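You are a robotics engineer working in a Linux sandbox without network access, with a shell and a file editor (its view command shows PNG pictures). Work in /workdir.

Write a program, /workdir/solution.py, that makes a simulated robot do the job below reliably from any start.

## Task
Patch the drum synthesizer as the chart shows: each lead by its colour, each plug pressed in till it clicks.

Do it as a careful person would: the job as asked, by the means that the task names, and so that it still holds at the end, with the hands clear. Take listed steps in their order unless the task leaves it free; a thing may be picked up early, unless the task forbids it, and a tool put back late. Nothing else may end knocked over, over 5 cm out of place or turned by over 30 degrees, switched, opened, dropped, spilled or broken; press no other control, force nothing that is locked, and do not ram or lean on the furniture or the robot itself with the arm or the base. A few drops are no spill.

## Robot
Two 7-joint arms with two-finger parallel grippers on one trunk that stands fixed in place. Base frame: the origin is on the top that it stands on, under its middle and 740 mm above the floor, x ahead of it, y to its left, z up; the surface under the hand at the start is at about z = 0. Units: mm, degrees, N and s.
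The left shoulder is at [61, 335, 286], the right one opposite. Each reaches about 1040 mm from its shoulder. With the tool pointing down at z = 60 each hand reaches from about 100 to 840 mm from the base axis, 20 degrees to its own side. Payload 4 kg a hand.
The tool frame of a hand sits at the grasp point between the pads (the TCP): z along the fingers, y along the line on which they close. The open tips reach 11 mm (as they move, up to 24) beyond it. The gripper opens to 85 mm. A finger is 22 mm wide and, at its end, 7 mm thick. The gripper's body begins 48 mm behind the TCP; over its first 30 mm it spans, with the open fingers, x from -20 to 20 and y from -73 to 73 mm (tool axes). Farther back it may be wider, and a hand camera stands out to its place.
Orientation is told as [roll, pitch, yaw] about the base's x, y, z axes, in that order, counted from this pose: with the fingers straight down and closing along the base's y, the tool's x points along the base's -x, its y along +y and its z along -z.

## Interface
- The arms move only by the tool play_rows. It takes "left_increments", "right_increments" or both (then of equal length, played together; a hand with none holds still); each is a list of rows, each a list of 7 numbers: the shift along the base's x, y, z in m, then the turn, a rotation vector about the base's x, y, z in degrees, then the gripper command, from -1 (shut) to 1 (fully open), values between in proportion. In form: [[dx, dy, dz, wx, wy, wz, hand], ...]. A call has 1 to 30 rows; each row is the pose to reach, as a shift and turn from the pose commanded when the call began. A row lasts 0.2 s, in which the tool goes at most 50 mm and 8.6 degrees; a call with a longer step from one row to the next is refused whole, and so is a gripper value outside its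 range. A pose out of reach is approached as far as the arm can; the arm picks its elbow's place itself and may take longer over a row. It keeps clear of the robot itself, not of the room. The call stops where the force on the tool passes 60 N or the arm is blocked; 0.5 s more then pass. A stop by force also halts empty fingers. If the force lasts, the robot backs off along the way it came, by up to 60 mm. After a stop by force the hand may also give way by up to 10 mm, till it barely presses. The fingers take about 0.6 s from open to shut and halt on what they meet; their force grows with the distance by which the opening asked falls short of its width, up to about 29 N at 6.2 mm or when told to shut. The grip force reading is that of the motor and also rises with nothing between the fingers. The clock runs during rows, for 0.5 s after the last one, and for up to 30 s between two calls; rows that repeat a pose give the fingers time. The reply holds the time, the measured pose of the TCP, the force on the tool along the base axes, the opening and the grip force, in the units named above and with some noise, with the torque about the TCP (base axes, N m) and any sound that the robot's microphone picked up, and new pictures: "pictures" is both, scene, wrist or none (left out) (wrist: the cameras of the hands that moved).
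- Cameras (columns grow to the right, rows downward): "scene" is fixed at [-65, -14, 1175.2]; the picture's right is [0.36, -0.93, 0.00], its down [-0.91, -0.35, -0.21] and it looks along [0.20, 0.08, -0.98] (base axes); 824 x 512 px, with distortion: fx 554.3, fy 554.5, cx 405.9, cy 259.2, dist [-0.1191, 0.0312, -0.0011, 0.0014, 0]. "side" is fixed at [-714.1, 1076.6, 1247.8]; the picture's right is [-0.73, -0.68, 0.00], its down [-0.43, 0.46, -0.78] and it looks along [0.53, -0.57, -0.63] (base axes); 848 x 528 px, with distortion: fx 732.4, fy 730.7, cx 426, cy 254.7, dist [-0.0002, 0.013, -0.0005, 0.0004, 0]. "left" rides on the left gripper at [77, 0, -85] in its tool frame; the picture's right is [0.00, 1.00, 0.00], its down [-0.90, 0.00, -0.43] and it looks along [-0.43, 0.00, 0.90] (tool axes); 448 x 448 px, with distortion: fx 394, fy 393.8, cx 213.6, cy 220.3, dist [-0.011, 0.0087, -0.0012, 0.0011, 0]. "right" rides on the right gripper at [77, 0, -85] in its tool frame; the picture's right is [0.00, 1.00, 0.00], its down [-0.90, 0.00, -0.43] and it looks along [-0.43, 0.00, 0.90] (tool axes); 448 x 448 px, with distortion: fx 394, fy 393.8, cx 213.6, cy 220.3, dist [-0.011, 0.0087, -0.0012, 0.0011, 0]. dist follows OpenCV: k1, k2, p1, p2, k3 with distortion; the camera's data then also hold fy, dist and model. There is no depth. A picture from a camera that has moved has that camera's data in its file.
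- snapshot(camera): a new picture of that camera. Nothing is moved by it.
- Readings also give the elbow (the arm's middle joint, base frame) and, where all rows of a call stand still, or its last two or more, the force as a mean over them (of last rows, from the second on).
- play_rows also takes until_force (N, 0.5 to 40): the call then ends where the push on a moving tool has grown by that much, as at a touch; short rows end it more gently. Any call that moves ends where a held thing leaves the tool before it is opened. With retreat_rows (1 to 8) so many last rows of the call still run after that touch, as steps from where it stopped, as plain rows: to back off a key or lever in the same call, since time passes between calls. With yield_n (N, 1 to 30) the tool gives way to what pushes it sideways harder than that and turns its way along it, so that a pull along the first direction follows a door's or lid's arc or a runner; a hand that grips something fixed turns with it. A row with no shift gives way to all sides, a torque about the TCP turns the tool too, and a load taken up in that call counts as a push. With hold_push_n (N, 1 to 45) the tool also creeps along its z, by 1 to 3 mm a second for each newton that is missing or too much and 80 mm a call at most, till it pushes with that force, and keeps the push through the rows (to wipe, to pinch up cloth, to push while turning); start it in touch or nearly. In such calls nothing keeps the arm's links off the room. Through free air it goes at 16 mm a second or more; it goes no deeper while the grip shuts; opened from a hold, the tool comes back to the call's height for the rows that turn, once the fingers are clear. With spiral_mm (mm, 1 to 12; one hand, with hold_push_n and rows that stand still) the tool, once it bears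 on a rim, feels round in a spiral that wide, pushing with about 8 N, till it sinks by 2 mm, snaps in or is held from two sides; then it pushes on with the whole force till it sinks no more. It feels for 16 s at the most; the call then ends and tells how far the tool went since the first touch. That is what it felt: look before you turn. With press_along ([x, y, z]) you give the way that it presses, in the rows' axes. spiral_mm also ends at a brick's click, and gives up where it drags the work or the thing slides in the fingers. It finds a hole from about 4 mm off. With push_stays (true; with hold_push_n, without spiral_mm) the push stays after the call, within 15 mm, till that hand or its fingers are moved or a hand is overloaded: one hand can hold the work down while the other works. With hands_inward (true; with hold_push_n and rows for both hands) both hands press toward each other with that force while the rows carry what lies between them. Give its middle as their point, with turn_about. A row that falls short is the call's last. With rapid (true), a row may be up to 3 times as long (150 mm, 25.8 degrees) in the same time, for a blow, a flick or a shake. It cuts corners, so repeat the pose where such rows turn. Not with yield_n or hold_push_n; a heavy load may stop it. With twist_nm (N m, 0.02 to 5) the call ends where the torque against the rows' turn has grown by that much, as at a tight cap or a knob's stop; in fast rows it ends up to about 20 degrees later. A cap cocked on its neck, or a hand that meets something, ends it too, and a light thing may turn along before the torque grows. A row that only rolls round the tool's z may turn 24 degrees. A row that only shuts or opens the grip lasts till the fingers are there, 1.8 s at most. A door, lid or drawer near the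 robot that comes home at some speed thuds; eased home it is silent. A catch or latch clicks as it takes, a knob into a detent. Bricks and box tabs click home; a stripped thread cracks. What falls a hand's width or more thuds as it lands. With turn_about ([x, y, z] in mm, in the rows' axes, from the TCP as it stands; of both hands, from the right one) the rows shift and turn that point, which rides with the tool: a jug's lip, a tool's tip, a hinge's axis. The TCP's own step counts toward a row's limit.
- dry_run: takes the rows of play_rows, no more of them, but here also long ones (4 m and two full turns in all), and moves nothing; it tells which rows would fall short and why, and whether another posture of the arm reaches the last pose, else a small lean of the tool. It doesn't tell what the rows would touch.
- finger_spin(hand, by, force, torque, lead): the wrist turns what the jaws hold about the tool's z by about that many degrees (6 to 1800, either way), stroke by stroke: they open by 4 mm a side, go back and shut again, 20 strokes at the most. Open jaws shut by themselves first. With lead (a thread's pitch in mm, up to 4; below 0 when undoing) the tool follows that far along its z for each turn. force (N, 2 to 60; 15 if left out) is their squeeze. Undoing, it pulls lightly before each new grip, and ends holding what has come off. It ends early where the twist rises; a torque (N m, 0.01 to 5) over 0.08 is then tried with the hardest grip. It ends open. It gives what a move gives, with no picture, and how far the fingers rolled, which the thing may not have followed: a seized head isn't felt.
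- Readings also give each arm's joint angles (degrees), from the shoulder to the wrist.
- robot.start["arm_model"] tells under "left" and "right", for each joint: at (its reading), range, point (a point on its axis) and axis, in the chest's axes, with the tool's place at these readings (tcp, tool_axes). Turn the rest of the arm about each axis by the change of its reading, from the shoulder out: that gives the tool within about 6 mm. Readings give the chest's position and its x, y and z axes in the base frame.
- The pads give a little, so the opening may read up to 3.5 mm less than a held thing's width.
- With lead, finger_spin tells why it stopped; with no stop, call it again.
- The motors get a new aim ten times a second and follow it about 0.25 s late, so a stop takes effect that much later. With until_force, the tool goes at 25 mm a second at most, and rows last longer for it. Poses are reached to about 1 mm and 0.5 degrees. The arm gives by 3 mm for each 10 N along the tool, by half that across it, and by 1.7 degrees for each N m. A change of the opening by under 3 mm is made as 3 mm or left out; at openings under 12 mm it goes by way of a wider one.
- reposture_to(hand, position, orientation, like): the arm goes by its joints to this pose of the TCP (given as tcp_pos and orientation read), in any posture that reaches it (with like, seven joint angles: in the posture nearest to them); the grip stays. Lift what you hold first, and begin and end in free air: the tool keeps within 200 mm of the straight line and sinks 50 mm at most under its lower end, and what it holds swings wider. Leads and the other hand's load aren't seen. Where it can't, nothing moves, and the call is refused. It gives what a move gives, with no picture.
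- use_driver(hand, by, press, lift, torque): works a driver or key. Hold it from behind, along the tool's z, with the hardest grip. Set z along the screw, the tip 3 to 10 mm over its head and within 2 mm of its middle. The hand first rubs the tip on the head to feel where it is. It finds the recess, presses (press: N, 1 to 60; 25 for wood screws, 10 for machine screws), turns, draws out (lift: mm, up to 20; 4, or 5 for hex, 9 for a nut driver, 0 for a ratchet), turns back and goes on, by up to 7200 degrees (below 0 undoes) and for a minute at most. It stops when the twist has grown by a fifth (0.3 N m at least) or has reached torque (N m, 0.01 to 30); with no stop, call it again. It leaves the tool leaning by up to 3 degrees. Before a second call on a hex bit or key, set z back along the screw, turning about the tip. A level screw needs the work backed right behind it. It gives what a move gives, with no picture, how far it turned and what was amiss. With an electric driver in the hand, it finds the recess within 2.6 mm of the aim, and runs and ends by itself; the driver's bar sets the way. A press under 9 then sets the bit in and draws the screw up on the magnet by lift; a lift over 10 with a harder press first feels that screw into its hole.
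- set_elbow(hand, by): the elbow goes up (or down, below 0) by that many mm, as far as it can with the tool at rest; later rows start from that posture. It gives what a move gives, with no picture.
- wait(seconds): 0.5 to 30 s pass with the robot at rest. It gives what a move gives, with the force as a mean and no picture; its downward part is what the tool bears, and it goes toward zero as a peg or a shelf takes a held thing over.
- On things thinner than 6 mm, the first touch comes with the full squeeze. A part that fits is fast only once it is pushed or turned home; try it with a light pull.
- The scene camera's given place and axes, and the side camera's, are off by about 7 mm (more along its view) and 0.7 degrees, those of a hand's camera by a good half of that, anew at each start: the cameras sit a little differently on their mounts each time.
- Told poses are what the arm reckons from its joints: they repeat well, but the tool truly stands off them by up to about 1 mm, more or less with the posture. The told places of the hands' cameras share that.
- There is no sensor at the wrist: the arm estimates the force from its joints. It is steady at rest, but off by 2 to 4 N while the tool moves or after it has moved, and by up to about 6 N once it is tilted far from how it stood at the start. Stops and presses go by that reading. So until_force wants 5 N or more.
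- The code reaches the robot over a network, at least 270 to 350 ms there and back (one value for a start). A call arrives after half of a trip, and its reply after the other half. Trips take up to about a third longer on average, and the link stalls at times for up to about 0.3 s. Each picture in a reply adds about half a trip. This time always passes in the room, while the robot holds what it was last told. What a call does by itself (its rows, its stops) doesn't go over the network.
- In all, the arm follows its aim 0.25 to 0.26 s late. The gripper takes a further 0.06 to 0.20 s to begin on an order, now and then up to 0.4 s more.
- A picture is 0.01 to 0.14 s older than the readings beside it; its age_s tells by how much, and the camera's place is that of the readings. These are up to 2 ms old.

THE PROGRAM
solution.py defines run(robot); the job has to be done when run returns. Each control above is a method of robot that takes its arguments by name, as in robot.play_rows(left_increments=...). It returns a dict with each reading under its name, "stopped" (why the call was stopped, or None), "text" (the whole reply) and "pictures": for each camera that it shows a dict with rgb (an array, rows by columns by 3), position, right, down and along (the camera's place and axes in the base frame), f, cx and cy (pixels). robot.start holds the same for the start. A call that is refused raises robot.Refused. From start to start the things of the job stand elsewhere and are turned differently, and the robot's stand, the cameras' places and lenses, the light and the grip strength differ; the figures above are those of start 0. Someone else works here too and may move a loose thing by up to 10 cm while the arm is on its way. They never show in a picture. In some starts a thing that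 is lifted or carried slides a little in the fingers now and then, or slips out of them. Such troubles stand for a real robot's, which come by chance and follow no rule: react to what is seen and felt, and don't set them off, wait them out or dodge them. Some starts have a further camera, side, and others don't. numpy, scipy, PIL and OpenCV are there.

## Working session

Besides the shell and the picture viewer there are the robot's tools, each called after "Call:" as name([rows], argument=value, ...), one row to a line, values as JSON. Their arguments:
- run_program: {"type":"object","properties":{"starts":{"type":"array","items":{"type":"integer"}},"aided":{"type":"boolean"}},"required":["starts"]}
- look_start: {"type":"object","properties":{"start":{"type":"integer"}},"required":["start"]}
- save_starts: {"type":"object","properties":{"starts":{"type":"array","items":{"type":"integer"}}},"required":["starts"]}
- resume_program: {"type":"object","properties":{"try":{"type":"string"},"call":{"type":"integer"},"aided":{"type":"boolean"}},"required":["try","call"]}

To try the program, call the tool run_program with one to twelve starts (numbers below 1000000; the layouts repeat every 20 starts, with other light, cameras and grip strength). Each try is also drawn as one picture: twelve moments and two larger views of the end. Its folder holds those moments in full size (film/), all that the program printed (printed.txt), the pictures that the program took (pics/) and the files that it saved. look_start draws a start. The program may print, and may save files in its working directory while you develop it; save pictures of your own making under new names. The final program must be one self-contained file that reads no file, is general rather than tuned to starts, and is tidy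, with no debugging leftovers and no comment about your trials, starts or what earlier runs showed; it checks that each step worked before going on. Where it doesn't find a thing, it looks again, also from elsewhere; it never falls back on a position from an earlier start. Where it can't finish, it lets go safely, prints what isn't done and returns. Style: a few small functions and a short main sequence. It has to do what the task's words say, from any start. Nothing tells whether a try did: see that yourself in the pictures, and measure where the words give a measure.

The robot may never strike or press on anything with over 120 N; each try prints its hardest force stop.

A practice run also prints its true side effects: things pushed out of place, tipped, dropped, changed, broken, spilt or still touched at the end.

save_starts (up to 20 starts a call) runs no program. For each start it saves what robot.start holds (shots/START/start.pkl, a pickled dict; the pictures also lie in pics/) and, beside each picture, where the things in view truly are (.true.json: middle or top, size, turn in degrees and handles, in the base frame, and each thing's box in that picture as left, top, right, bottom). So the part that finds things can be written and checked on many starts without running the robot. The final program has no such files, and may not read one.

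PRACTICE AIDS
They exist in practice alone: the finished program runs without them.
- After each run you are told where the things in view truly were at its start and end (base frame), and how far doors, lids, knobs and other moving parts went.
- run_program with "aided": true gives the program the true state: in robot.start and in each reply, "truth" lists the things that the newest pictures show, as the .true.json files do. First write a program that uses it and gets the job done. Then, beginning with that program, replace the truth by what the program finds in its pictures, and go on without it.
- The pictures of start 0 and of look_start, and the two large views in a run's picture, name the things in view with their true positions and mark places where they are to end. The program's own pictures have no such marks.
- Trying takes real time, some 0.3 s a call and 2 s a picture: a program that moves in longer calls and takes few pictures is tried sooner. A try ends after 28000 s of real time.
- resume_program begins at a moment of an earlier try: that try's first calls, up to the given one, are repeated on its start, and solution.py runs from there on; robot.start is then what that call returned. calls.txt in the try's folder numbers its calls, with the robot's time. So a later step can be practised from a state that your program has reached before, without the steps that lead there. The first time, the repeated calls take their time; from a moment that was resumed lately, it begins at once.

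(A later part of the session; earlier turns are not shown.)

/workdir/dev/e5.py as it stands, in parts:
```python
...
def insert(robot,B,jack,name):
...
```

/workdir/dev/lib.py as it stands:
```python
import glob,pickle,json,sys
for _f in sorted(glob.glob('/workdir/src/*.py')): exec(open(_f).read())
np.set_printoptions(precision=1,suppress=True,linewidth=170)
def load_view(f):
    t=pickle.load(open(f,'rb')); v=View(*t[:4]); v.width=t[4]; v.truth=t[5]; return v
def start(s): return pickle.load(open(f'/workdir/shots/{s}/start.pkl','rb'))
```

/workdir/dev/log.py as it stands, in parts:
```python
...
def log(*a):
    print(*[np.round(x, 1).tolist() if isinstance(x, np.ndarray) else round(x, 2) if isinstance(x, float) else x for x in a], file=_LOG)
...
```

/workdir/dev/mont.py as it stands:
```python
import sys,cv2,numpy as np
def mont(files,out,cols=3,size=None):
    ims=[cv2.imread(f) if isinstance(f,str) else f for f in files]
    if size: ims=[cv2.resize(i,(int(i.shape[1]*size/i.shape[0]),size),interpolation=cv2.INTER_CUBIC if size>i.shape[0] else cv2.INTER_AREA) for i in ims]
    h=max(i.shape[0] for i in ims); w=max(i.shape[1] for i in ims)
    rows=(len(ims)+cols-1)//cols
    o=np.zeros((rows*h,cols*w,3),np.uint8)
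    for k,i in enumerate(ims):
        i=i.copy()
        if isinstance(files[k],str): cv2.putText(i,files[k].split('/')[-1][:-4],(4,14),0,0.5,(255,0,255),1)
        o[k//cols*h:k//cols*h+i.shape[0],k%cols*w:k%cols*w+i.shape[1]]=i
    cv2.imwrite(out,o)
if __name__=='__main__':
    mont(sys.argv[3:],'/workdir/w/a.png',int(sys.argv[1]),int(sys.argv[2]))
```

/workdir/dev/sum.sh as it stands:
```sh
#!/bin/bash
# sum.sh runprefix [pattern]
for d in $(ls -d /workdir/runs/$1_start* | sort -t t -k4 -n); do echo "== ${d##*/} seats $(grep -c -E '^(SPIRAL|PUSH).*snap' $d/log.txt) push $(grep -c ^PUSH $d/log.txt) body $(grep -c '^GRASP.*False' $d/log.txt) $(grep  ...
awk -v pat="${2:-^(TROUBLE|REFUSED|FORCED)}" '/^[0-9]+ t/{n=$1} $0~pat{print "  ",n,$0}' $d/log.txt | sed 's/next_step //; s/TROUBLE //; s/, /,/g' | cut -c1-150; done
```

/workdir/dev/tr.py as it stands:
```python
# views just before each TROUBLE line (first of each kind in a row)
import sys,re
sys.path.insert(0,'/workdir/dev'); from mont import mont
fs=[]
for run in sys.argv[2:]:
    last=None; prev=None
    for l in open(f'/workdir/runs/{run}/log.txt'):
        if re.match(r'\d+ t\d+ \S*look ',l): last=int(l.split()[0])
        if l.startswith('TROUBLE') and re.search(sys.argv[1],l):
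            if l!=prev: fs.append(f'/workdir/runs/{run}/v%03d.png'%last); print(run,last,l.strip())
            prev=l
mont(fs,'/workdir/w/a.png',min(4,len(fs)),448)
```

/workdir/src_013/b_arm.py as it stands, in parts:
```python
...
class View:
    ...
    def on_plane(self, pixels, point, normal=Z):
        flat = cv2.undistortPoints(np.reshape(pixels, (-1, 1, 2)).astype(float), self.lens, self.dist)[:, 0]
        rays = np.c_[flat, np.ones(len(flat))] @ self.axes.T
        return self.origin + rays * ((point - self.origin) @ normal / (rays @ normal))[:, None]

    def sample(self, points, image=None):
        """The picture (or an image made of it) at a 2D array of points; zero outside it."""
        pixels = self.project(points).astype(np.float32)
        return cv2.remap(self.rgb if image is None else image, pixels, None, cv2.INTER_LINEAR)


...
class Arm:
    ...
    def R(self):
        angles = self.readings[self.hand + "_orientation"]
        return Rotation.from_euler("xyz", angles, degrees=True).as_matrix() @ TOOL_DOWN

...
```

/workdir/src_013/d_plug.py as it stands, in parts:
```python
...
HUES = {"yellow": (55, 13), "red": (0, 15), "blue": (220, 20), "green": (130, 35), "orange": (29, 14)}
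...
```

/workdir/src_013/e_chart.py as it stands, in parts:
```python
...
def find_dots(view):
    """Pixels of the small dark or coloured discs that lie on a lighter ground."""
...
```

Call:
run_program(starts=[2,5,6,7,8,9,10,11,14,15], aided=true)

```text
start 2: the program ran to its end; ended at 964 s after 459 calls; force stops 0; side effects: none; picture: runs/013_start2/film.png
truly, at the start (base frame, mm): yellow patch lead middle [333.0, -207.0, 3.0]; yellow patch plug middle [309.0, -104.0, 6.0], turned 3.0 degrees; yellow patch plug middle [349.0, -104.0, 6.0], turned 2.0 degrees; red patch lead middle [171.0, -209.0, 3.0]; red patch plug middle [162.0, -105.0, 6.0], turned 2.0 degrees; red patch plug middle [202.0, -109.0, 6.0], turned -4.0 degrees; blue patch lead middle [226.0, 561.0, 3.0]; blue patch plug middle [261.0, 462.0, 6.0], turned -164.0 degrees; blue patch plug middle [221.0, 456.0, 6.0], turned -169.0 degrees; green patch lead middle [155.0, 542.0, 3.0]; green patch plug middle [184.0, 442.0, 6.0], turned -167.0 degrees; green patch plug middle [145.0, 438.0, 6.0], turned -172.0 degrees; orange patch lead middle [268.0, -199.0, 3.0]; orange patch plug middle [237.0, -100.0, 6.0], turned 27.0 degrees; orange patch plug middle [276.0, -93.0, 6.0], turned 12.0 degrees; patch chart middle [506.0, 399.0, 133.0], turned -95.0 degrees
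truly, at the end (base frame, mm): yellow patch lead middle [179.0, 264.0, 72.0]; yellow patch plug middle [187.0, 196.0, 61.0], turned -89.0 degrees; yellow patch plug middle [249.0, 297.0, 61.0], turned -3.0 degrees; red patch lead middle [174.0, 186.0, 90.0]; red patch plug middle [220.0, 83.0, 61.0], turned -92.0 degrees; red patch plug middle [202.0, 303.0, 61.0], turned -19.0 degrees; blue patch lead middle [165.0, 177.0, 88.0]; blue patch plug middle [172.0, 89.0, 61.0], turned -100.0 degrees; green patch lead middle [187.0, 176.0, 91.0]; orange patch lead middle [147.0, 75.0, 118.0]; orange patch plug middle [213.0, 29.0, 61.0], turned -90.0 degrees; orange patch plug middle [180.0, 143.0, 61.0], turned 3.0 degrees; patch chart middle [506.0, 399.0, 133.0], turned -95.0 degrees
All leads are patched.

start 5: the program ran to its end; ended at 1000 s after 458 calls; force stops 0; side effects: none; picture: runs/013_start5/film.png
truly, at the start (base frame, mm): yellow patch lead middle [273.0, -210.0, 3.0]; yellow patch plug middle [253.0, -106.0, 6.0], turned 9.0 degrees; yellow patch plug middle [293.0, -106.0, 6.0], turned 2.0 degrees; red patch lead middle [124.0, -203.0, 3.0]; red patch plug middle [112.0, -99.0, 6.0], turned 4.0 degrees; red patch plug middle [152.0, -102.0, 6.0], turned -2.0 degrees; blue patch lead middle [185.0, 559.0, 4.0]; blue patch plug middle [233.0, 466.0, 6.0], turned -153.0 degrees; blue patch plug middle [195.0, 455.0, 6.0], turned -178.0 degrees; green patch lead middle [151.0, 509.0, 3.0]; green patch plug middle [132.0, 405.0, 6.0], turned 159.0 degrees; green patch plug middle [95.0, 422.0, 6.0], turned 158.0 degrees; orange patch lead middle [205.0, -210.0, 3.0]; orange patch plug middle [185.0, -106.0, 6.0],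 turned 8.0 degrees; orange patch plug middle [225.0, -106.0, 6.0], turned 2.0 degrees; patch chart middle [484.0, 394.0, 133.0], turned -87.0 degrees
truly, at the end (base frame, mm): yellow patch lead middle [146.0, 243.0, 76.0]; yellow patch plug middle [198.0, 296.0, 61.0], turned -63.0 degrees; yellow patch plug middle [158.0, 184.0, 61.0], turned -88.0 degrees; red patch lead middle [158.0, 170.0, 80.0]; red patch plug middle [150.0, 292.0, 61.0], turned -19.0 degrees; red patch plug middle [215.0, 81.0, 61.0], turned -88.0 degrees; blue patch lead middle [139.0, 160.0, 81.0]; blue patch plug middle [167.0, 77.0, 61.0], turned -98.0 degrees; blue patch plug middle [202.0, 242.0, 61.0], turned 2.0 degrees; green patch lead middle [148.0, 188.0, 90.0]; green patch plug middle [211.0, 135.0, 61.0], turned -105.0 degrees; green patch plug middle [154.0, 239.0, 62.0], turned 37.0 degrees; orange patch lead middle [141.0, 63.0, 110.0]; orange patch plug middle [219.0, 27.0, 61.0], turned -90.0 degrees; orange patch plug middle [163.0, 131.0, 61.0], turned 9.0 degrees; patch chart middle [484.0, 394.0, 133.0], turned -87.0 degrees
All leads are patched.

start 6: the program ran to its end; ended at 979 s after 459 calls; force stops 1, the hardest at 60 N; side effects: none; picture: runs/013_start6/film.png
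truly, at the start (base frame, mm): yellow patch lead middle [331.0, -173.0, 3.0]; yellow patch plug middle [307.0, -70.0, 6.0], turned 10.0 degrees; yellow patch plug middle [347.0, -69.0, 6.0], turned 4.0 degrees; red patch lead middle [180.0, -218.0, 3.0]; red patch plug middle [163.0, -115.0, 6.0], turned 7.0 degrees; red patch plug middle [202.0, -116.0, 6.0], turned 1.0 degrees; blue patch lead middle [237.0, 583.0, 3.0]; blue patch plug middle [271.0, 484.0, 6.0], turned -165.0 degrees; blue patch plug middle [231.0, 479.0, 6.0], turned -170.0 degrees; green patch lead middle [176.0, 534.0, 3.0]; green patch plug middle [198.0, 432.0, 6.0], turned -172.0 degrees; green patch plug middle [158.0, 431.0, 6.0], turned -176.0 degrees; orange patch lead middle [256.0, -190.0, 3.0]; orange patch plug middle [233.0, -88.0, 6.0], turned 9.0 degrees; orange patch plug middle [273.0, -87.0, 6.0], turned 4.0 degrees; patch chart middle [547.0, 388.0, 133.0], turned -88.0 degrees
truly, at the end (base frame, mm): yellow patch lead middle [178.0, 254.0, 73.0]; yellow patch plug middle [243.0, 316.0, 61.0], turned -31.0 degrees; yellow patch plug middle [198.0, 206.0, 61.0], turned -89.0 degrees; red patch lead middle [181.0, 196.0, 99.0]; red patch plug middle [248.0, 100.0, 61.0], turned -95.0 degrees; red patch plug middle [195.0, 314.0, 61.0], turned -30.0 degrees; blue patch lead middle [179.0, 189.0, 89.0]; blue patch plug middle [201.0, 98.0, 61.0], turned -103.0 degrees; blue patch plug middle [244.0, 262.0, 61.0], turned 1.0 degrees; green patch lead middle [217.0, 203.0, 85.0]; green patch plug middle [196.0, 260.0, 61.0], turned -9.0 degrees; green patch plug middle [247.0, 154.0, 61.0], turned -91.0 degrees; orange patch lead middle [173.0, 84.0, 107.0]; orange patch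 plug middle [250.0, 46.0, 61.0], turned -94.0 degrees; orange patch plug middle [199.0, 152.0, 61.0], turned 11.0 degrees; patch chart middle [547.0, 388.0, 133.0], turned -88.0 degrees
All leads are patched.

start 7: the program ran to its end; ended at 1000 s after 454 calls; force stops 0; side effects: none; picture: runs/013_start7/film.png
truly, at the start (base frame, mm): yellow patch lead middle [360.0, -272.0, 3.0]; yellow patch plug middle [310.0, -180.0, 6.0], turned 26.0 degrees; yellow patch plug middle [347.0, -168.0, 6.0], turned 20.0 degrees; red patch lead middle [187.0, -309.0, 3.0]; red patch plug middle [167.0, -206.0, 6.0], turned 8.0 degrees; red patch plug middle [207.0, -206.0, 6.0], turned 2.0 degrees; blue patch lead middle [243.0, 464.0, 3.0]; blue patch plug middle [273.0, 364.0, 6.0], turned -167.0 degrees; blue patch plug middle [233.0, 360.0, 6.0], turned -172.0 degrees; green patch lead middle [150.0, 418.0, 3.0]; green patch plug middle [196.0, 325.0, 6.0], turned -157.0 degrees; green patch plug middle [158.0, 314.0, 6.0], turned -162.0 degrees; orange patch lead middle [255.0, -310.0, 3.0]; orange patch plug middle [235.0, -206.0, 6.0], turned 8.0 degrees; orange patch plug middle [275.0, -206.0, 6.0], turned 2.0 degrees; patch chart middle [537.0, 308.0, 133.0], turned -95.0 degrees
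truly, at the end (base frame, mm): yellow patch lead middle [163.0, 125.0, 71.0]; yellow patch plug middle [203.0, 202.0, 61.0], turned 2.0 degrees; yellow patch plug middle [199.0, 84.0, 61.0], turned -89.0 degrees; red patch lead middle [195.0, 67.0, 89.0]; red patch plug middle [159.0, 184.0, 61.0], turned 1.0 degrees; red patch plug middle [284.0, 2.0, 61.0], turned -89.0 degrees; blue patch lead middle [184.0, 54.0, 91.0]; blue patch plug middle [240.0, -17.0, 61.0], turned -98.0 degrees; blue patch plug middle [223.0, 152.0, 61.0], turned 20.0 degrees; green patch lead middle [178.0, 63.0, 102.0]; green patch plug middle [263.0, 52.0, 61.0], turned -87.0 degrees; green patch plug middle [179.0, 134.0, 61.0], turned 11.0 degrees; orange patch lead middle [230.0, -17.0, 87.0]; orange patch plug middle [219.0, 34.0, 62.0], turned 0.0 degrees; orange patch plug middle [304.0, -48.0, 61.0], turned -92.0 degrees; patch chart middle [537.0, 308.0, 133.0], turned -95.0 degrees
All leads are patched.

start 8: the program ran to its end; ended at 53 s after 22 calls; force stops 0; side effects: none; picture: runs/013_start8/film.png
truly, at the start (base frame, mm): yellow patch lead middle [324.0, -303.0, 3.0]; yellow patch plug middle [304.0, -200.0, 6.0], turned 8.0 degrees; yellow patch plug middle [344.0, -200.0, 6.0], turned 2.0 degrees; red patch lead middle [185.0, -311.0, 3.0]; red patch plug middle [166.0, -208.0, 6.0], turned 8.0 degrees; red patch plug middle [206.0, -208.0, 6.0], turned 2.0 degrees; blue patch lead middle [298.0, 421.0, 3.0]; blue patch plug middle [273.0, 319.0, 6.0], turned 162.0 degrees; blue patch plug middle [237.0, 336.0, 6.0], turned 157.0 degrees; green patch lead middle [143.0, 435.0, 3.0]; green patch plug middle [184.0, 339.0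, 6.0], turned -161.0 degrees; green patch plug middle [145.0, 331.0, 6.0], turned -166.0 degrees; orange patch lead middle [255.0, -310.0, 3.0]; orange patch plug middle [235.0, -207.0, 6.0], turned 8.0 degrees; orange patch plug middle [275.0, -207.0, 6.0], turned 2.0 degrees; patch chart middle [516.0, 314.0, 133.0], turned -88.0 degrees
truly, at the end (base frame, mm): yellow patch lead middle [324.0, -303.0, 3.0]; yellow patch plug middle [304.0, -200.0, 6.0], turned 8.0 degrees; yellow patch plug middle [344.0, -200.0, 6.0], turned 2.0 degrees; red patch lead middle [185.0, -311.0, 3.0]; red patch plug middle [166.0, -208.0, 6.0], turned 8.0 degrees; red patch plug middle [206.0, -208.0, 6.0], turned 2.0 degrees; blue patch lead middle [298.0, 421.0, 3.0]; blue patch plug middle [273.0, 319.0, 6.0], turned 162.0 degrees; blue patch plug middle [237.0, 336.0, 6.0], turned 157.0 degrees; green patch lead middle [143.0, 435.0, 3.0]; green patch plug middle [184.0, 339.0, 6.0], turned -161.0 degrees; green patch plug middle [145.0, 331.0, 6.0], turned -166.0 degrees; orange patch lead middle [255.0, -310.0, 3.0]; orange patch plug middle [235.0, -207.0, 6.0], turned 8.0 degrees; orange patch plug middle [275.0, -207.0, 6.0], turned 2.0 degrees; patch chart middle [516.0, 314.0, 133.0], turned -88.0 degrees
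No lead is patched: the chart could not be read

start 9: the program ran to its end; ended at 1026 s after 475 calls; force stops 0; side effects: none; picture: runs/013_start9/film.png
truly, at the start (base frame, mm): yellow patch lead middle [328.0, -270.0, 3.0]; yellow patch plug middle [309.0, -167.0, 6.0], turned 7.0 degrees; yellow patch plug middle [349.0, -168.0, 6.0], turned 1.0 degrees; red patch lead middle [169.0, -246.0, 3.0]; red patch plug middle [160.0, -141.0, 6.0], turned 2.0 degrees; red patch plug middle [200.0, -145.0, 6.0], turned -4.0 degrees; blue patch lead middle [275.0, 537.0, 3.0]; blue patch plug middle [275.0, 433.0, 6.0], turned 177.0 degrees; blue patch plug middle [236.0, 440.0, 6.0], turned 171.0 degrees; green patch lead middle [145.0, 477.0, 3.0]; green patch plug middle [192.0, 384.0, 6.0], turned -157.0 degrees; green patch plug middle [153.0, 373.0, 6.0], turned -162.0 degrees; orange patch lead middle [259.0, -238.0, 3.0]; orange patch plug middle [239.0, -135.0, 6.0], turned 8.0 degrees; orange patch plug middle [278.0, -135.0, 6.0], turned 2.0 degrees; blue band t-shirt middle [555.0, -19.0, 35.0], its own corners (two of the hem, then the upper outer ends) [[560.0, 62.0, 2.0], [578.0, -14.0, 1.0], [457.0, -35.0, 1.0], [628.0, 42.0, 3.0]], the middle of its top edge [502.0, -111.0, 2.0], 17% lying open
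truly, at the end (base frame, mm): yellow patch lead middle [174.0, 167.0, 69.0]; yellow patch plug middle [228.0, 235.0, 61.0], turned -18.0 degrees; yellow patch plug middle [195.0, 122.0, 61.0], turned -83.0 degrees; red patch lead middle [187.0, 107.0, 73.0]; red patch plug middle [180.0, 229.0, 61.0], turned -2.0 degrees; red patch plug middle [257.0, 21.0, 61.0], turned -94.0 degrees; blue patch lead middle [178.0, 97.0, 81.0]; blue patch plug middle [209.0, 15.0, 61.0], turned -101.0 degrees; blue patch plug middle [235.0, 182.0, 61.0], turned 17.0 degrees; green patch lead middle [174.0, 97.0, 95.0]; green patch plug middle [249.0, 75.0, 61.0], turned -87.0 degrees; green patch plug middle [188.0, 175.0, 61.0], turned 19.0 degrees; orange patch lead middle [247.0, 21.0, 82.0]; orange patch plug middle [202.0, 68.0, 62.0], turned 7.0 degrees; orange patch plug middle [264.0, -32.0, 61.0], turned -92.0 degrees; patch chart middle [510.0, 343.0, 133.0], turned -99.0 degrees
All leads are patched.

start 10: the program ran to its end; ended at 1481 s after 648 calls; force stops 0; side effects: none; picture: runs/013_start10/film.png
truly, at the start (base frame, mm): yellow patch lead middle [323.0, -310.0, 3.0]; yellow patch plug middle [303.0, -207.0, 6.0], turned 9.0 degrees; yellow patch plug middle [343.0, -207.0, 6.0], turned 2.0 degrees; red patch lead middle [187.0, -309.0, 3.0]; red patch plug middle [167.0, -206.0, 6.0], turned 8.0 degrees; red patch plug middle [207.0, -206.0, 6.0], turned 2.0 degrees; blue patch lead middle [248.0, 454.0, 3.0]; blue patch plug middle [279.0, 355.0, 6.0], turned -159.0 degrees; blue patch plug middle [240.0, 349.0, 6.0], turned -169.0 degrees; green patch lead middle [189.0, 418.0, 3.0]; green patch plug middle [181.0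, 313.0, 6.0], turned 167.0 degrees; green patch plug middle [143.0, 326.0, 6.0], turned 164.0 degrees; orange patch lead middle [255.0, -310.0, 3.0]; orange patch plug middle [235.0, -207.0, 6.0], turned 8.0 degrees; orange patch plug middle [275.0, -207.0, 6.0], turned 2.0 degrees; patch chart middle [548.0, 276.0, 133.0], turned -80.0 degrees
truly, at the end (base frame, mm): yellow patch lead middle [221.0, 148.0, 74.0]; yellow patch plug middle [220.0, 85.0, 61.0], turned -88.0 degrees; yellow patch plug middle [306.0, 166.0, 61.0], turned 4.0 degrees; red patch lead middle [223.0, 62.0, 74.0]; red patch plug middle [262.0, 185.0, 61.0], turned 9.0 degrees; red patch plug middle [222.0, -33.0, 61.0], turned -91.0 degrees; blue patch lead middle [190.0, 64.0, 88.0]; blue patch plug middle [178.0, -14.0, 61.0], turned -99.0 degrees; blue patch plug middle [285.0, 116.0, 61.0], turned 18.0 degrees; green patch lead middle [195.0, 72.0, 90.0]; green patch plug middle [241.0, 135.0, 62.0], turned -32.0 degrees; green patch plug middle [243.0, 17.0, 61.0], turned -54.0 degrees; orange patch lead middle [146.0, -25.0, 102.0]; orange patch plug middle [201.0, -83.0, 61.0], turned -92.0 degrees; orange patch plug middle [199.0, 35.0, 61.0], turned 13.0 degrees; patch chart middle [548.0, 276.0, 133.0], turned -80.0 degrees
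All leads are patched.

start 11: the program ran to its end; ended at 955 s after 452 calls; force stops 0; side effects: none; picture: runs/013_start11/film.png
truly, at the start (base frame, mm): yellow patch lead middle [348.0, -300.0, 3.0]; yellow patch plug middle [310.0, -203.0, 6.0], turned 19.0 degrees; yellow patch plug middle [349.0, -195.0, 6.0], turned 13.0 degrees; red patch lead middle [191.0, -315.0, 3.0]; red patch plug middle [164.0, -214.0, 6.0], turned 16.0 degrees; red patch plug middle [203.0, -210.0, 6.0], turned 8.0 degrees; blue patch lead middle [267.0, 435.0, 3.0]; blue patch plug middle [272.0, 331.0, 6.0], turned 180.0 degrees; blue patch plug middle [233.0, 336.0, 6.0], turned 175.0 degrees; green patch lead middle [156.0, 449.0, 3.0]; green patch plug middle [185.0, 348.0, 6.0], turned -167.0 degrees; green patch plug middle [145.0, 345.0, 6.0], turned -172.0 degrees; orange patch lead middle [258.0, -310.0, 3.0]; orange patch plug middle [235.0, -207.0, 6.0], turned 5.0 degrees; orange patch plug middle [275.0, -207.0, 6.0], turned 2.0 degrees; patch chart middle [539.0, 273.0, 133.0], turned -100.0 degrees
truly, at the end (base frame, mm): yellow patch lead middle [197.0, 145.0, 75.0]; yellow patch plug middle [214.0, 77.0, 61.0], turned -92.0 degrees; yellow patch plug middle [270.0, 181.0, 61.0], turned 7.0 degrees; red patch lead middle [200.0, 63.0, 95.0]; red patch plug middle [254.0, -34.0, 61.0], turned -94.0 degrees; red patch plug middle [222.0, 185.0, 61.0], turned 10.0 degrees; blue patch lead middle [195.0, 58.0, 92.0]; blue patch plug middle [206.0, -31.0, 61.0], turned -101.0 degrees; blue patch plug middle [266.0, 128.0, 61.0], turned 15.0 degrees; green patch lead middle [190.0, 55.0, 102.0]; green patch plug middle [258.0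, 20.0, 61.0], turned -89.0 degrees; green patch plug middle [218.0, 131.0, 61.0], turned 18.0 degrees; orange patch lead middle [227.0, -38.0, 97.0]; orange patch plug middle [210.0, 23.0, 62.0], turned 21.0 degrees; orange patch plug middle [250.0, -88.0, 61.0], turned -102.0 degrees; patch chart middle [539.0, 273.0, 133.0], turned -100.0 degrees
All leads are patched.

start 14: the program ran to its end; ended at 1568 s after 720 calls; force stops 0; side effects: none; picture: runs/013_start14/film.png
truly, at the start (base frame, mm): yellow patch lead middle [323.0, -310.0, 3.0]; yellow patch plug middle [303.0, -207.0, 6.0], turned 8.0 degrees; yellow patch plug middle [343.0, -207.0, 6.0], turned 2.0 degrees; red patch lead middle [187.0, -309.0, 3.0]; red patch plug middle [167.0, -206.0, 6.0], turned 8.0 degrees; red patch plug middle [207.0, -206.0, 6.0], turned 2.0 degrees; blue patch lead middle [234.0, 468.0, 3.0]; blue patch plug middle [271.0, 371.0, 6.0], turned -162.0 degrees; blue patch plug middle [232.0, 364.0, 6.0], turned -168.0 degrees; green patch lead middle [161.0, 461.0, 3.0]; green patch plug middle [181.0, 358.0, 6.0], turned -173.0 degrees; green patch plug middle [141.0, 358.0, 6.0], turned -178.0 degrees; orange patch lead middle [255.0, -307.0, 3.0]; orange patch plug middle [234.0, -204.0, 6.0], turned 9.0 degrees; orange patch plug middle [274.0, -203.0, 6.0], turned 3.0 degrees; grey brush tray middle [515.0, -365.0, 11.0], turned -90.0 degrees
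truly, at the end (base frame, mm): yellow patch lead middle [432.0, -21.0, 30.0]; yellow patch plug middle [391.0, -50.0, 6.0], turned 44.0 degrees; yellow patch plug middle [403.0, -25.0, 6.0], turned -170.0 degrees; red patch lead middle [261.0, 107.0, 75.0]; red patch plug middle [199.0, 209.0, 61.0], turned 135.0 degrees; red patch plug middle [257.0, -4.0, 61.0], turned 71.0 degrees; blue patch lead middle [180.0, 79.0, 100.0]; blue patch plug middle [209.0, -6.0, 61.0], turned -102.0 degrees; blue patch plug middle [249.0, 158.0, 61.0], turned 18.0 degrees; green patch lead middle [184.0, 78.0, 94.0]; green patch plug middle [254.0, 50.0, 61.0], turned -83.0 degrees; green patch plug middle [201.0, 155.0, 61.0], turned 21.0 degrees; orange patch lead middle [346.0, -8.0, 33.0]; orange patch plug middle [382.0, 18.0, 6.0], turned 14.0 degrees; orange patch plug middle [364.0, -25.0, 21.0], turned -55.0 degrees; patch chart middle [534.0, 303.0, 133.0], turned -100.0 degrees
Not patched: yellow, orange

start 15: the program ran to its end; ended at 1600 s after 769 calls; force stops 0; side effects: none; picture: runs/013_start15/film.png
truly, at the start (base frame, mm): yellow patch lead middle [323.0, -310.0, 3.0]; yellow patch plug middle [303.0, -207.0, 6.0], turned 9.0 degrees; yellow patch plug middle [343.0, -207.0, 6.0], turned 2.0 degrees; red patch lead middle [187.0, -319.0, 3.0]; red patch plug middle [165.0, -216.0, 6.0], turned 9.0 degrees; red patch plug middle [205.0, -216.0, 6.0], turned 3.0 degrees; blue patch lead middle [209.0, 466.0, 3.0]; blue patch plug middle [258.0, 373.0, 6.0], turned -158.0 degrees; blue patch plug middle [220.0, 361.0, 6.0], turned -161.0 degrees; green patch lead middle [167.0, 461.0, 3.0]; green patch plug middle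 [181.0, 356.0, 6.0], turned 178.0 degrees; green patch plug middle [141.0, 360.0, 6.0], turned 177.0 degrees; orange patch lead middle [255.0, -310.0, 3.0]; orange patch plug middle [235.0, -207.0, 6.0], turned 8.0 degrees; orange patch plug middle [275.0, -207.0, 6.0], turned 2.0 degrees; grey brush tray middle [515.0, -365.0, 11.0], turned -90.0 degrees
truly, at the end (base frame, mm): yellow patch lead middle [173.0, 147.0, 106.0]; yellow patch plug middle [198.0, 81.0, 61.0], turned -88.0 degrees; yellow patch plug middle [250.0, 187.0, 61.0], turned 8.0 degrees; red patch lead middle [298.0, -109.0, 38.0]; red patch plug middle [325.0, -55.0, 14.0], turned -30.0 degrees; red patch plug middle [377.0, -119.0, 7.0], turned -1.0 degrees; blue patch lead middle [188.0, 40.0, 80.0]; blue patch plug middle [194.0, -27.0, 61.0], turned 60.0 degrees; blue patch plug middle [248.0, 133.0, 61.0], turned -143.0 degrees; green patch lead middle [317.0, -55.0, 44.0]; green patch plug middle [371.0, -82.0, 6.0], turned 18.0 degrees; green patch plug middle [339.0, -59.0, 6.0], turned -179.0 degrees; orange patch lead middle [167.0, -41.0, 111.0]; orange patch plug middle [240.0, -83.0, 61.0], turned -86.0 degrees; patch chart middle [551.0, 272.0, 133.0], turned -94.0 degrees; grey brush tray middle [515.0, -365.0, 11.0], turned -90.0 degrees
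Not patched: red, green
```

```bash
cd /workdir; cp -r src src_013; stat -c '%y' runs/013_start15/log.txt; dev/sum.sh 013
```

```text
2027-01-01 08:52:12.105168754 +0000
== 013_start10 seats 10 push 0 body 11 CHECK[3,4,6,11] CHECK[4,11]  All leads are patched.
   276 green the grasp missed the plug
   293 green the grasp missed the plug
   310 green the grasp missed the plug
   327 green the grasp missed the plug
   344 green the grasp missed the plug
   361 green the grasp missed the plug
   463 green the grasp missed the plug
   480 green the grasp missed the plug
   497 green the grasp missed the plug
   535 green the grasp missed the plug
== 013_start11 seats 10 push 1 body 1 CHECK[4,11]  All leads are patched.
== 013_start14 seats 8 push 7 body 1 CHECK[0,4,5,7,11] CHECK[0,4,5,7,10,11]  Not patched: yellow, orange
   70 FORCED ('yellow',1,0,1,'left')
   97 yellow the left arm cannot reach [402. 369. 389.]
   98 yellow the left arm cannot reach [402. 369. 389.]
   99 yellow the left arm cannot reach [402. 369. 389.]
   100 yellow the left arm cannot reach [402. 369. 389.]
   101 yellow the left arm cannot reach [402. 369. 389.]
   102 yellow the left arm cannot reach [402. 369. 389.]
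   135 FORCED ('red',0,1,0,'right')
   492 orange the plug did not click
   504 orange the plug did not click
   516 orange the plug did not click
   528 orange the plug did not click
   540 orange the plug did not click
   552 orange the plug did not click
   583 yellow the grasp missed the plug
   630 yellow the hanging plug was not seen
   641 yellow the hanging plug was not seen
   652 yellow the hanging plug was not seen
   663 yellow the hanging plug was not seen
   674 yellow the hanging plug was not seen
   703 orange the left arm cannot reach [402. 267. 389.]
   704 orange the left arm cannot reach [402. 267. 389.]
   705 orange the left arm cannot reach [402. 267. 389.]
   706 orange the left arm cannot reach [402. 267. 389.]
   707 orange the left arm cannot reach [402. 267. 389.]
   708 orange the left arm cannot reach [402. 267. 389.]
== 013_start15 seats 7 push 0 body 3 CHECK[1,3,4,6,8,11] CHECK[1,3,4,6,8,11]  Not patched: red, green
   162 FORCED ('red',0,1,1,'right')
   189 red the left arm cannot reach [402. 267. 389.]
   190 red the left arm cannot reach [402. 267. 389.]
   191 red the left arm cannot reach [402. 267. 389.]
   192 red the left arm cannot reach [402. 267. 389.]
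   193 red the left arm cannot reach [402. 267. 389.]
   194 red the left arm cannot reach [402. 267. 389.]
   220 FORCED ('blue',1,0,0,'left')
   353 FORCED ('green',1,1,0,'right')
   380 green the hanging plug was not seen
   391 green the hanging plug was not seen
   402 green the hanging plug was not seen
   413 green the hanging plug was not seen
   424 green the hanging plug was not seen
   435 green the hanging plug was not seen
   558 red the plug has moved
   574 red the grasp missed the plug
   629 red the hanging plug was not seen
   636 red the hanging plug was not seen
   643 red the hanging plug was not seen
   650 red the hanging plug was not seen
   697 green the hanging plug was not seen
   708 green the hanging plug was not seen
   719 green the hanging plug was not seen
   732 green the hanging plug was not seen
   743 green the hanging plug was not seen
   754 green the hanging plug was not seen
== 013_start2 seats 10 push 0 body 1 CHECK[4,11]  All leads are patched.
== 013_start5 seats 10 push 1 body 1 CHECK[4,11]  All leads are patched.
== 013_start6 seats 10 push 0 body 1 CHECK[4,11]  All leads are patched.
== 013_start7 seats 10 push 1 body 1 CHECK[1,4,11]  All leads are patched.
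== 013_start8 seats 0 push 0 body 0  No lead is patched: the chart could not be read
== 013_start9 seats 10 push 0 body 1 CHECK[4,11]  All leads are patched.
   364 green the plug did not click
   456 orange the plug did not click
```

```bash
cd /workdir && grep -n -i -B2 -A2 "stopped" runs/013_start6/log.txt | grep -v -i "sank\|changed by" | grep -i -B2 -A2 "stopped" | sed 's/, /,/g; s/_logged_look\///' | cut -c1-330 | head -12; python3 dev/mont.py 3 448 $(ls runs/013_start8/v*.png | tail -6 | head -3); cat > dev/t12.py <<'EOF'
exec(open('/workdir/dev/lib.py').read())
for f in sorted(glob.glob('/workdir/runs/013_start8/v*.pkl'))[-6:-3]:
    view=load_view(f); dots=find_dots(view); flat=view.on_plane(dots,130*Z)[:,:2]
    hsv=cv2.cvtColor(cv2.blur(view.rgb,(5,5)).astype(np.float32)/255,cv2.COLOR_RGB2HSV)
    print(f[-8:],[(int(x),int(y),int(hsv[int(y),int(x),0]),int(100*hsv[int(y),int(x),1]*hsv[int(y),int(x),2])) for x,y in dots])
EOF
python3 dev/t12.py
```

```text
163-148 t310 next_step/plug_in/move r p[253.9,101.0,104.8] F[0,0,0] w12.0 q[35,46,-40,91,20,58,-78]
164-149 t312 next_step/plug_in/move r p[253.9,100.2,96.3] F[-2,0,0] w12.0 q[36,47,-40,91,20,56,-79]
165:150 t316 next_step/next_step/plug_in r p[254.2,100.6,76.6] F[0,-2,1] w12.0 q[36,49,-38,92,20,54,-78] heard: snap stops so far: 1,the hardest at 60 N stopped in row 10 (right hand): the force on the tool passed its limit at 60 N (the readings are from after the stop); the commanded pose is now the measured one
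166-SPIRAL [-0.3,-0.1,-15.8] snap
167-151 t318 next_step/plug_in/grip r p[254.1,100.6,76.5] F[0,-2,0] w26.5 q[36,49,-38,92,20,54,-78] stops so far: 1,the hardest at 60 N
v012.pkl [(1, 8, 41, 10), (122, 75, 15, 9), (250, 101, 25, 78), (176, 104, 220, 39), (4, 107, 232, 6), (100, 107, 26, 75), (247, 111, 108, 32), (227, 131, 24, 79), (160, 138, 2, 69), (276, 158, 46, 74), (378, 163, 221, 30), (216, 167, 109, 32), (251, 169, 7, 30), (377, 173, 1, 53), (266, 175, 100, 14), (295, 180, 46, 28), (321, 182, 114, 29), (378, 185, 42, 69), (268, 194, 14, 8), (364, 206, 1, 47), (318, 219, 220, 38), (364, 243, 41, 63), (96, 264, 23, 16), (146, 279, 22, 12), (357, 289, 25, 7), (398, 300, 22, 6), (200, 304, 23, 13), (217, 313, 22, 14), (420, 325, 23, 5), (256, 330, 23, 14), (426, 337, 18, 5), (426, 383, 17, 2), (61, 382, 22, 10), (340, 391, 24, 14), (115, 404, 23, 9), (150, 417, 25, 8), (407, 427, 29, 4), (388, 430, 26, 7), (6, 438, 24, 4), (325, 436, 23, 12), (59, 445, 37, 31), (348, 445, 23, 12), (126, 446, 27, 33)]
v014.pkl [(124, 1, 37, 18), (42, 28, 17, 9), (101, 60, 220, 38), (187, 62, 24, 77), (182, 73, 109, 32), (77, 92, 2, 69), (156, 90, 24, 79), (209, 119, 44, 74), (138, 124, 109, 32), (179, 129, 15, 30), (326, 130, 220, 28), (195, 135, 92, 12), (229, 142, 47, 26), (325, 141, 1, 47), (259, 146, 113, 30), (324, 152, 42, 60), (196, 154, 12, 7), (305, 171, 1, 46), (250, 182, 220, 38), (300, 208, 41, 63), (106, 215, 15, 9), (126, 233, 14, 9), (143, 234, 14, 8), (198, 252, 11, 7), (74, 254, 23, 15), (68, 268, 23, 15), (126, 269, 24, 12), (206, 267, 11, 8), (445, 272, 23, 11), (64, 282, 24, 6), (181, 295, 24, 13), (400, 301, 23, 7), (10, 309, 23, 5), (136, 308, 22, 12), (199, 306, 22, 13), (236, 321, 23, 14), (282, 323, 23, 25), (2, 326, 25, 5), (419, 325, 26, 6), (249, 331, 21, 15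), (425, 336, 27, 5), (426, 384, 29, 3), (324, 384, 24, 14), (96, 397, 23, 9), (127, 409, 25, 8), (310, 431, 23, 12), (328, 437, 24, 12), (174, 443, 24, 8), (350, 445, 24, 11), (118, 445, 28, 28), (207, 445, 24, 11)]
v016.pkl [(317, 1, 25, 12), (30, 8, 228, 7), (317, 29, 34, 14), (188, 133, 14, 7), (300, 150, 24, 77), (237, 159, 220, 37), (298, 161, 109, 31), (172, 168, 25, 73), (283, 183, 25, 78), (226, 195, 2, 66), (328, 206, 44, 74), (417, 204, 221, 30), (418, 215, 2, 58), (277, 220, 110, 31), (308, 220, 2, 23), (369, 228, 114, 25), (419, 227, 43, 72), (346, 228, 45, 26), (325, 244, 15, 9), (409, 249, 1, 50), (369, 267, 221, 30), (116, 277, 24, 16), (357, 287, 24, 8), (412, 288, 41, 63), (108, 291, 23, 15), (10, 310, 24, 4), (2, 326, 27, 5), (236, 329, 22, 14), (249, 334, 22, 15), (266, 342, 22, 14), (388, 342, 25, 5), (279, 348, 22, 15), (402, 367, 27, 5), (402, 376, 25, 5), (426, 383, 17, 2), (352, 400, 23, 14), (132, 413, 23, 9), (160, 424, 22, 7), (173, 428, 25, 8), (389, 428, 28, 6), (134, 429, 24, 9), (5, 441, 32, 4), (28, 441, 20, 33), (337, 445, 24, 12), (95, 445, 317, 10)]
```

View /workdir/w/a.png

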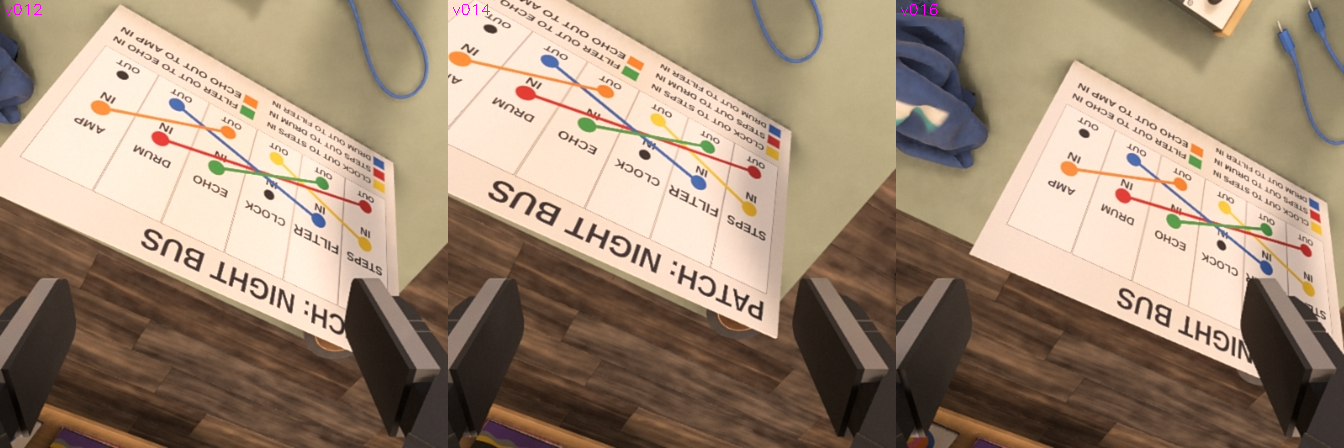

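```bash
cd /workdir && cat > dev/t12.py <<'EOF'
exec(open('/workdir/dev/lib.py').read())
import re,os
def hue(c): return int(cv2.cvtColor(np.float32([[c/c.max()]]),cv2.COLOR_RGB2HSV)[0,0,0]+40)%360-40
def pads(v):
    pts=np.array([[[11,s*(v.width/2+d),z] for z in np.arange(-20,8,2.)] for s in (-1,1) for d in (1.5,2.5)])
    return np.median(v.sample(v.tcp+pts@v.R.T).reshape(-1,3),0)
for run in sorted(glob.glob('/workdir/runs/01[023]_start*')):
    L=[l for l in open(run+'/log.txt')]
    def views(pat): return [load_view(run+'/v%03d.pkl'%int(l.split()[0])) for l in L if re.match(r'\d+ t\d+ '+pat,l)]
    wl,wr=views(r'wake\S*look l'),views(r'wake\S*look r'); ch=views(r'\S*look_from\S*look l')[0]
    gl,gr=[np.mean([pads(v) for v in w],0) for w in (wl,wr)]
    px=ch.rgb.reshape(-1,3).astype(float); b=px.min(1); paper=np.median(px[b>np.percentile(b,85)],0)
    out=[]
    for col in HUES:
        for w,g in (('l',gl),('r',gr)):
            H=[]
            for v in views(r'\S*look '+w)[:60]:
                for t in v.truth or []:
                    if t['name']==col+' patch plug' and np.linalg.norm(t['centre']-v.origin)<300:
                        c=v.sample(np.array([[t['centre']]]))[0,0].astype(float)
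                        if np.ptp(c)>40 and abs((hue(c)-HUES[col][0]+180)%360-180)<40: H.append((hue(c),hue(c/g)))
            out.append('%d>%d'%tuple(np.median(H,0)) if H else '-')
    print(run[-7:],(100*gl/gl[1]).astype(int)[::2],int(gl[1]),(100*paper/paper[1]).astype(int)[::2],(100*gr/gr[1]).astype(int)[::2],*out)
EOF
python3 dev/t12.py
```

```text
_start0 [101  97] 131 [101  97] [105  85] 47>48 43>45 1>0 4>0 218>219 218>222 120>122 - 24>24 -
_start1 [105  93] 68 [103  95] [100  96] 46>49 46>47 2>0 3>2 219>220 219>220 121>128 123>125 25>26 -
_start2 [105  90] 50 [102  93] [103  94] 47>50 43>45 - - - - - - 23>24 -
_start3 [102  94] 133 [100  99] [102  93] 47>48 46>47 2>1 4>3 217>218 218>219 120>125 119>125 25>25 24>24
_start4 [100  94] 99 [102  96] [107  90] 46>46 43>47 2>1 4>2 218>220 218>219 121>125 119>129 25>25 -
start10 [104  92] 64 [101  97] [103  96] 48>51 46>48 2>0 2>2 219>220 219>219 120>128 121>128 25>26 24>24
start11 [104  89] 93 [101  95] [104  92] 48>51 46>49 3>0 5>3 216>219 217>219 119>128 119>126 26>26 24>25
start14 [101  99] 103 [101  98] [107  89] 47>48 46>51 1>1 2>-1 219>219 220>221 124>125 124>135 24>24 23>24
start15 [110  89] 70 [106  94] [104  90] 44>50 45>47 3>1 4>3 218>219 218>220 110>122 117>124 24>26 23>23
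_start2 [105  90] 50 [102  93] [103  94] 47>50 46>48 3>1 4>3 217>219 218>219 118>128 120>126 24>25 23>23
_start5 [106  96] 107 [100 100] [100 102] 47>51 46>47 0>0 1>2 219>219 220>219 126>132 127>126 25>27 23>24
_start6 [100 100] 126 [102  97] [103  98] 47>48 44>46 0>1 3>3 220>219 220>219 125>125 123>126 26>26 23>24
_start7 [99 98] 80 [ 99 100] [103  86] 50>50 46>48 1>1 5>1 217>218 216>220 127>128 122>132 26>25 22>22
_start8 [119  87] 65 [106  91] [109  92] - - - - - - - - - -
_start9 [105  95] 93 [101  96] [107  93] 46>49 43>47 1>0 2>1 219>219 221>221 122>128 123>131 24>25 20>22
```

```bash
cd /workdir && for s in 5 7 9 11 14; do echo == $s; grep -B2 -A2 -E "^SPIRAL.*None" runs/013_start$s/log.txt | grep -v "^--" | sed 's/, /,/g; s/next_step\///g; s/ q\[[-0-9,]*\]//; s/stopped in row//; s/(right hand)//; s/; the commanded.*//' | grep -v "plug_in/move\|plug_in/grip"| cut -c1-190 | head -14; done
```

```text
== 5
176 t382 plug_in r p[154.6,287.8,81.9] F[-1,0,1] w11.6  10 : it sank and bears again,or is held from two sides
SPIRAL [-0.4,0.9,-10.3] None
177 t386 plug_in r p[154.3,288.2,77.9] F[-2,-14,34] w12.0 heard: snap
PUSH [-0.7,1.3,-14.3] snap
== 7
93 t206 plug_in r p[207.1,200.1,82.2] F[0,-2,2] w11.9  10 : it sank and bears again,or is held from two sides
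SPIRAL [-0.7,0.4,-10.2] None
94 t210 plug_in r p[207.2,200.7,77.6] F[-1,-3,2] w11.9 heard: snap  15 : the force on the tool changed by as much as was asked
PUSH [-0.6,0.6,-14.8] snap
== 9
363 t787 plug_in r p[175.9,182.3,92.9] F[-2,-5,8] w12.0
SPIRAL [-3.4,3.3,0.5] None
364 t790 plug_in r p[178.3,182.0,149.4] F[0,0,0] w12.0
TROUBLE next_step green the plug did not click
455 t980 plug_in r p[191.6,78.5,92.0] F[-4,-3,9] w12.0
SPIRAL [-0.2,3.8,-0.5] None
456 t982 plug_in r p[193.6,79.2,149.5] F[1,-2,-1] w12.0
TROUBLE next_step orange the plug did not click
== 11
67 t151 plug_in r p[217.4,78.3,79.6] F[-1,-1,-4] w11.9  10 : it sank and bears again,or is held from two sides
SPIRAL [0.0,-0.2,-13.0] None
68 t155 plug_in r p[217.5,78.1,76.1] F[0,-2,1] w11.9 heard: snap  14 : the force on the tool changed by as much as was asked
PUSH [0.2,-0.4,-16.5] snap
== 14
465 t1012 plug_in r p[266.4,-59.3,82.0] F[1,1,-1] w12.0  10 : it sank and bears again,or is held from two sides
SPIRAL [-0.2,-0.2,-10.1] None
466 t1015 plug_in r p[265.7,-58.6,77.0] F[0,0,-3] w12.0 heard: snap  12 : the force on the tool changed by as much as was asked
PUSH [-1.1,0.3,-15.1] snap
490 t1066 plug_in r p[212.3,47.5,80.4] F[1,-1,2] w11.6  10 : it sank and bears again,or is held from two sides
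SPIRAL [0.2,-0.3,-12.0] None
491 t1069 plug_in r p[212.1,47.5,79.3] F[1,-2,1] w11.6  11 : the force on the tool changed by as much as was asked
PUSH [-0.1,-0.4,-13.1] None
502 t1092 plug_in r p[212.6,48.2,79.1] F[1,0,3] w11.6  10 : it sank and bears again,or is held from two sides
SPIRAL [-0.0,0.1,-13.2] None
503 t1095 plug_in r p[212.5,48.2,78.4] F[0,0,4] w11.6  10 : the force on the tool changed by as much as was asked
PUSH [-0.1,-0.1,-13.9] None
514 t1119 plug_in r p[212.9,48.3,78.1] F[0,0,2] w11.6  10 : it sank and bears again,or is held from two sides
SPIRAL [0.2,-0.5,-14.1] None
```

```bash
cd /workdir && python3 dev/tr.py 'click' 013_start9 013_start14;  python3 dev/slide.py 013_start9 013_start14 | cut -c1-700; grep -E "^AIM" runs/013_start9/log.txt | tail -6;  grep -E "^AIM" runs/013_start14/log.txt | tail -7
```

```text
013_start9 359 TROUBLE next_step green the plug did not click
013_start9 451 TROUBLE next_step orange the plug did not click
013_start14 486 TROUBLE next_step orange the plug did not click
013_start9
  moved 287 look_from/_logged_look/ green [153. 373. 192. 384.] [199. 422. 334. 444.]
  in right: 58:-2,18/0 63:-2,18/0 86:-1,19/0 89:-2,20/0 141:-1,18/1 146:-1,18/1 167:-1,18/2 170:-2,18/2 225:-1,18/0 230:-2,18/0 251:-0,18/0 254:-1,18/0 330:-3,17/0 335:-2,17/0 356:-1,18/1 359:-1,19/0 367:-0,19/1 370:-1,18/1 422:-2,19/0 427:-1,18/0 448:-1,17/1 451:-1,18/1 459:-1,18/1 462:-1,18/1
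013_start14
  moved 129 hand_over/_logged_look/ orange [ 235. -204.  274. -203.] [ 251. -206.  275. -203.]
  moved 145 look_from/_logged_look/ red [ 167. -206.  207. -206.] [360. -47. 389. -87.]
  moved 332 look_from/_logged_look/ green [141. 358. 181. 358.] [223. 455. 334. 445.]
  moved 688 look_from/_logged_look/ yellow [ 303. -207.  343. -207.] [389. -47. 406. -25.]
  in right: 58:-1,18/0 63:-0,18/0 186:-1,18/0 191:-1,17/1 212:-1,19/1 215:-1,18/1 270:-0,18/0 275:-0,17/0 296:-2,18/1 299:-1,17/0 375:-1,19/1 380:-1,19/1 401:-0,19/1 404:-1,18/0 456:-1,18/1 461:-1,18/1 483:-1,18/0 486:-1,18/0 495:-2,16/1 498:-2,16/1 507:-2,16/1 510:-2,16/1 519:-2,16/1 522:-2,16/1 531:-2,15/2 534:-3,16/2 543:-2,16/2 546:-3,15/2
AIM 6 [0, 0, 0] 4 [0.2, 0.4, 0.0]
AIM 3 [0, 0, 0] 3 [2.1, -0.6, 0.0]
AIM 3 [0, 0, 0] 1 [0.5, 0.2, 0.0]
AIM 10 [0, 0, 0] 2 [0.0, 0.3, 0.0]
AIM 7 [0, 0, 0] 2 [-0.0, 1.9, 0.0]
AIM 7 [0, 0, 0] 3 [0.1, 0.2, 0.0]
AIM 10 [0, 0, 0] 2 [-0.1, 0.2, 0.0]
AIM 7 [0, 0, 0] 3 [0.3, 0.5, 0.0]
AIM 7 [0, 0, 0] 3 [0.3, 0.1, 0.0]
AIM 7 [0, 0, 0] 2 [-0.0, 0.3, 0.0]
AIM 7 [0, 0, 0] 2 [0.1, 0.3, 0.0]
AIM 7 [0, 0, 0] 2 [0.0, 0.2, 0.0]
AIM 7 [0, 0, 0] 2 [0.3, 0.5, 0.0]
```

View /workdir/w/a.png

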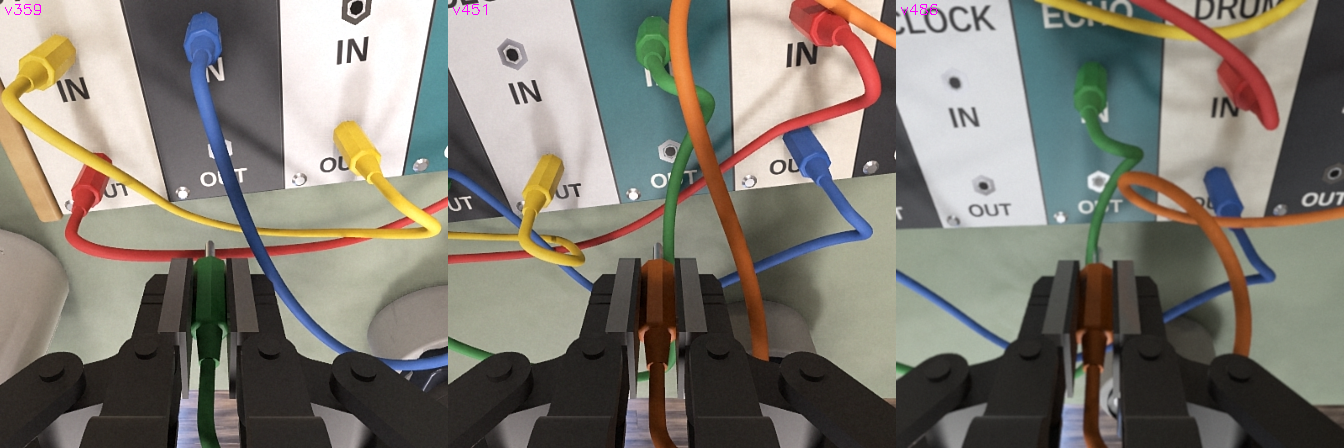

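```bash
cd /workdir && python3 - <<'EOF'
import cv2,sys
sys.path.insert(0,'dev'); from mont import mont
ims=[cv2.imread('runs/013_start14/v%d.png'%n)[110:300,110:300] for n in (486,498,510,522,546)]
s=cv2.imread('runs/013_start14/s504.png'); print(s.shape)
mont(ims,'w/a.png',5,380)
EOF
sed -n '/^489 /,/^492 /p' runs/013_start14/log.txt | cut -c1-120
```

```text
(528, 848, 3)
489 t1059 next_step/plug_in/move r p[211.2, 47.2, 97.0] F[0, 0, 0] w11.6 q[32, 41, -43, 105, 20, 49, -83]
490 t1066 next_step/next_step/plug_in r p[212.3, 47.5, 80.4] F[1, -1, 2] w11.6 q[32, 43, -41, 106, 21, 47, -81] stopped 
SPIRAL [0.2, -0.3, -12.0] None
491 t1069 next_step/next_step/plug_in r p[212.1, 47.5, 79.3] F[1, -2, 1] w11.6 q[33, 43, -41, 106, 20, 47, -81] stopped 
PUSH [-0.1, -0.4, -13.1] None
492 t1072 next_step/next_step/plug_in r p[212.4, 47.4, 138.7] F[0, 1, -2] w11.6 q[30, 37, -44, 102, 16, 55, -78]
```

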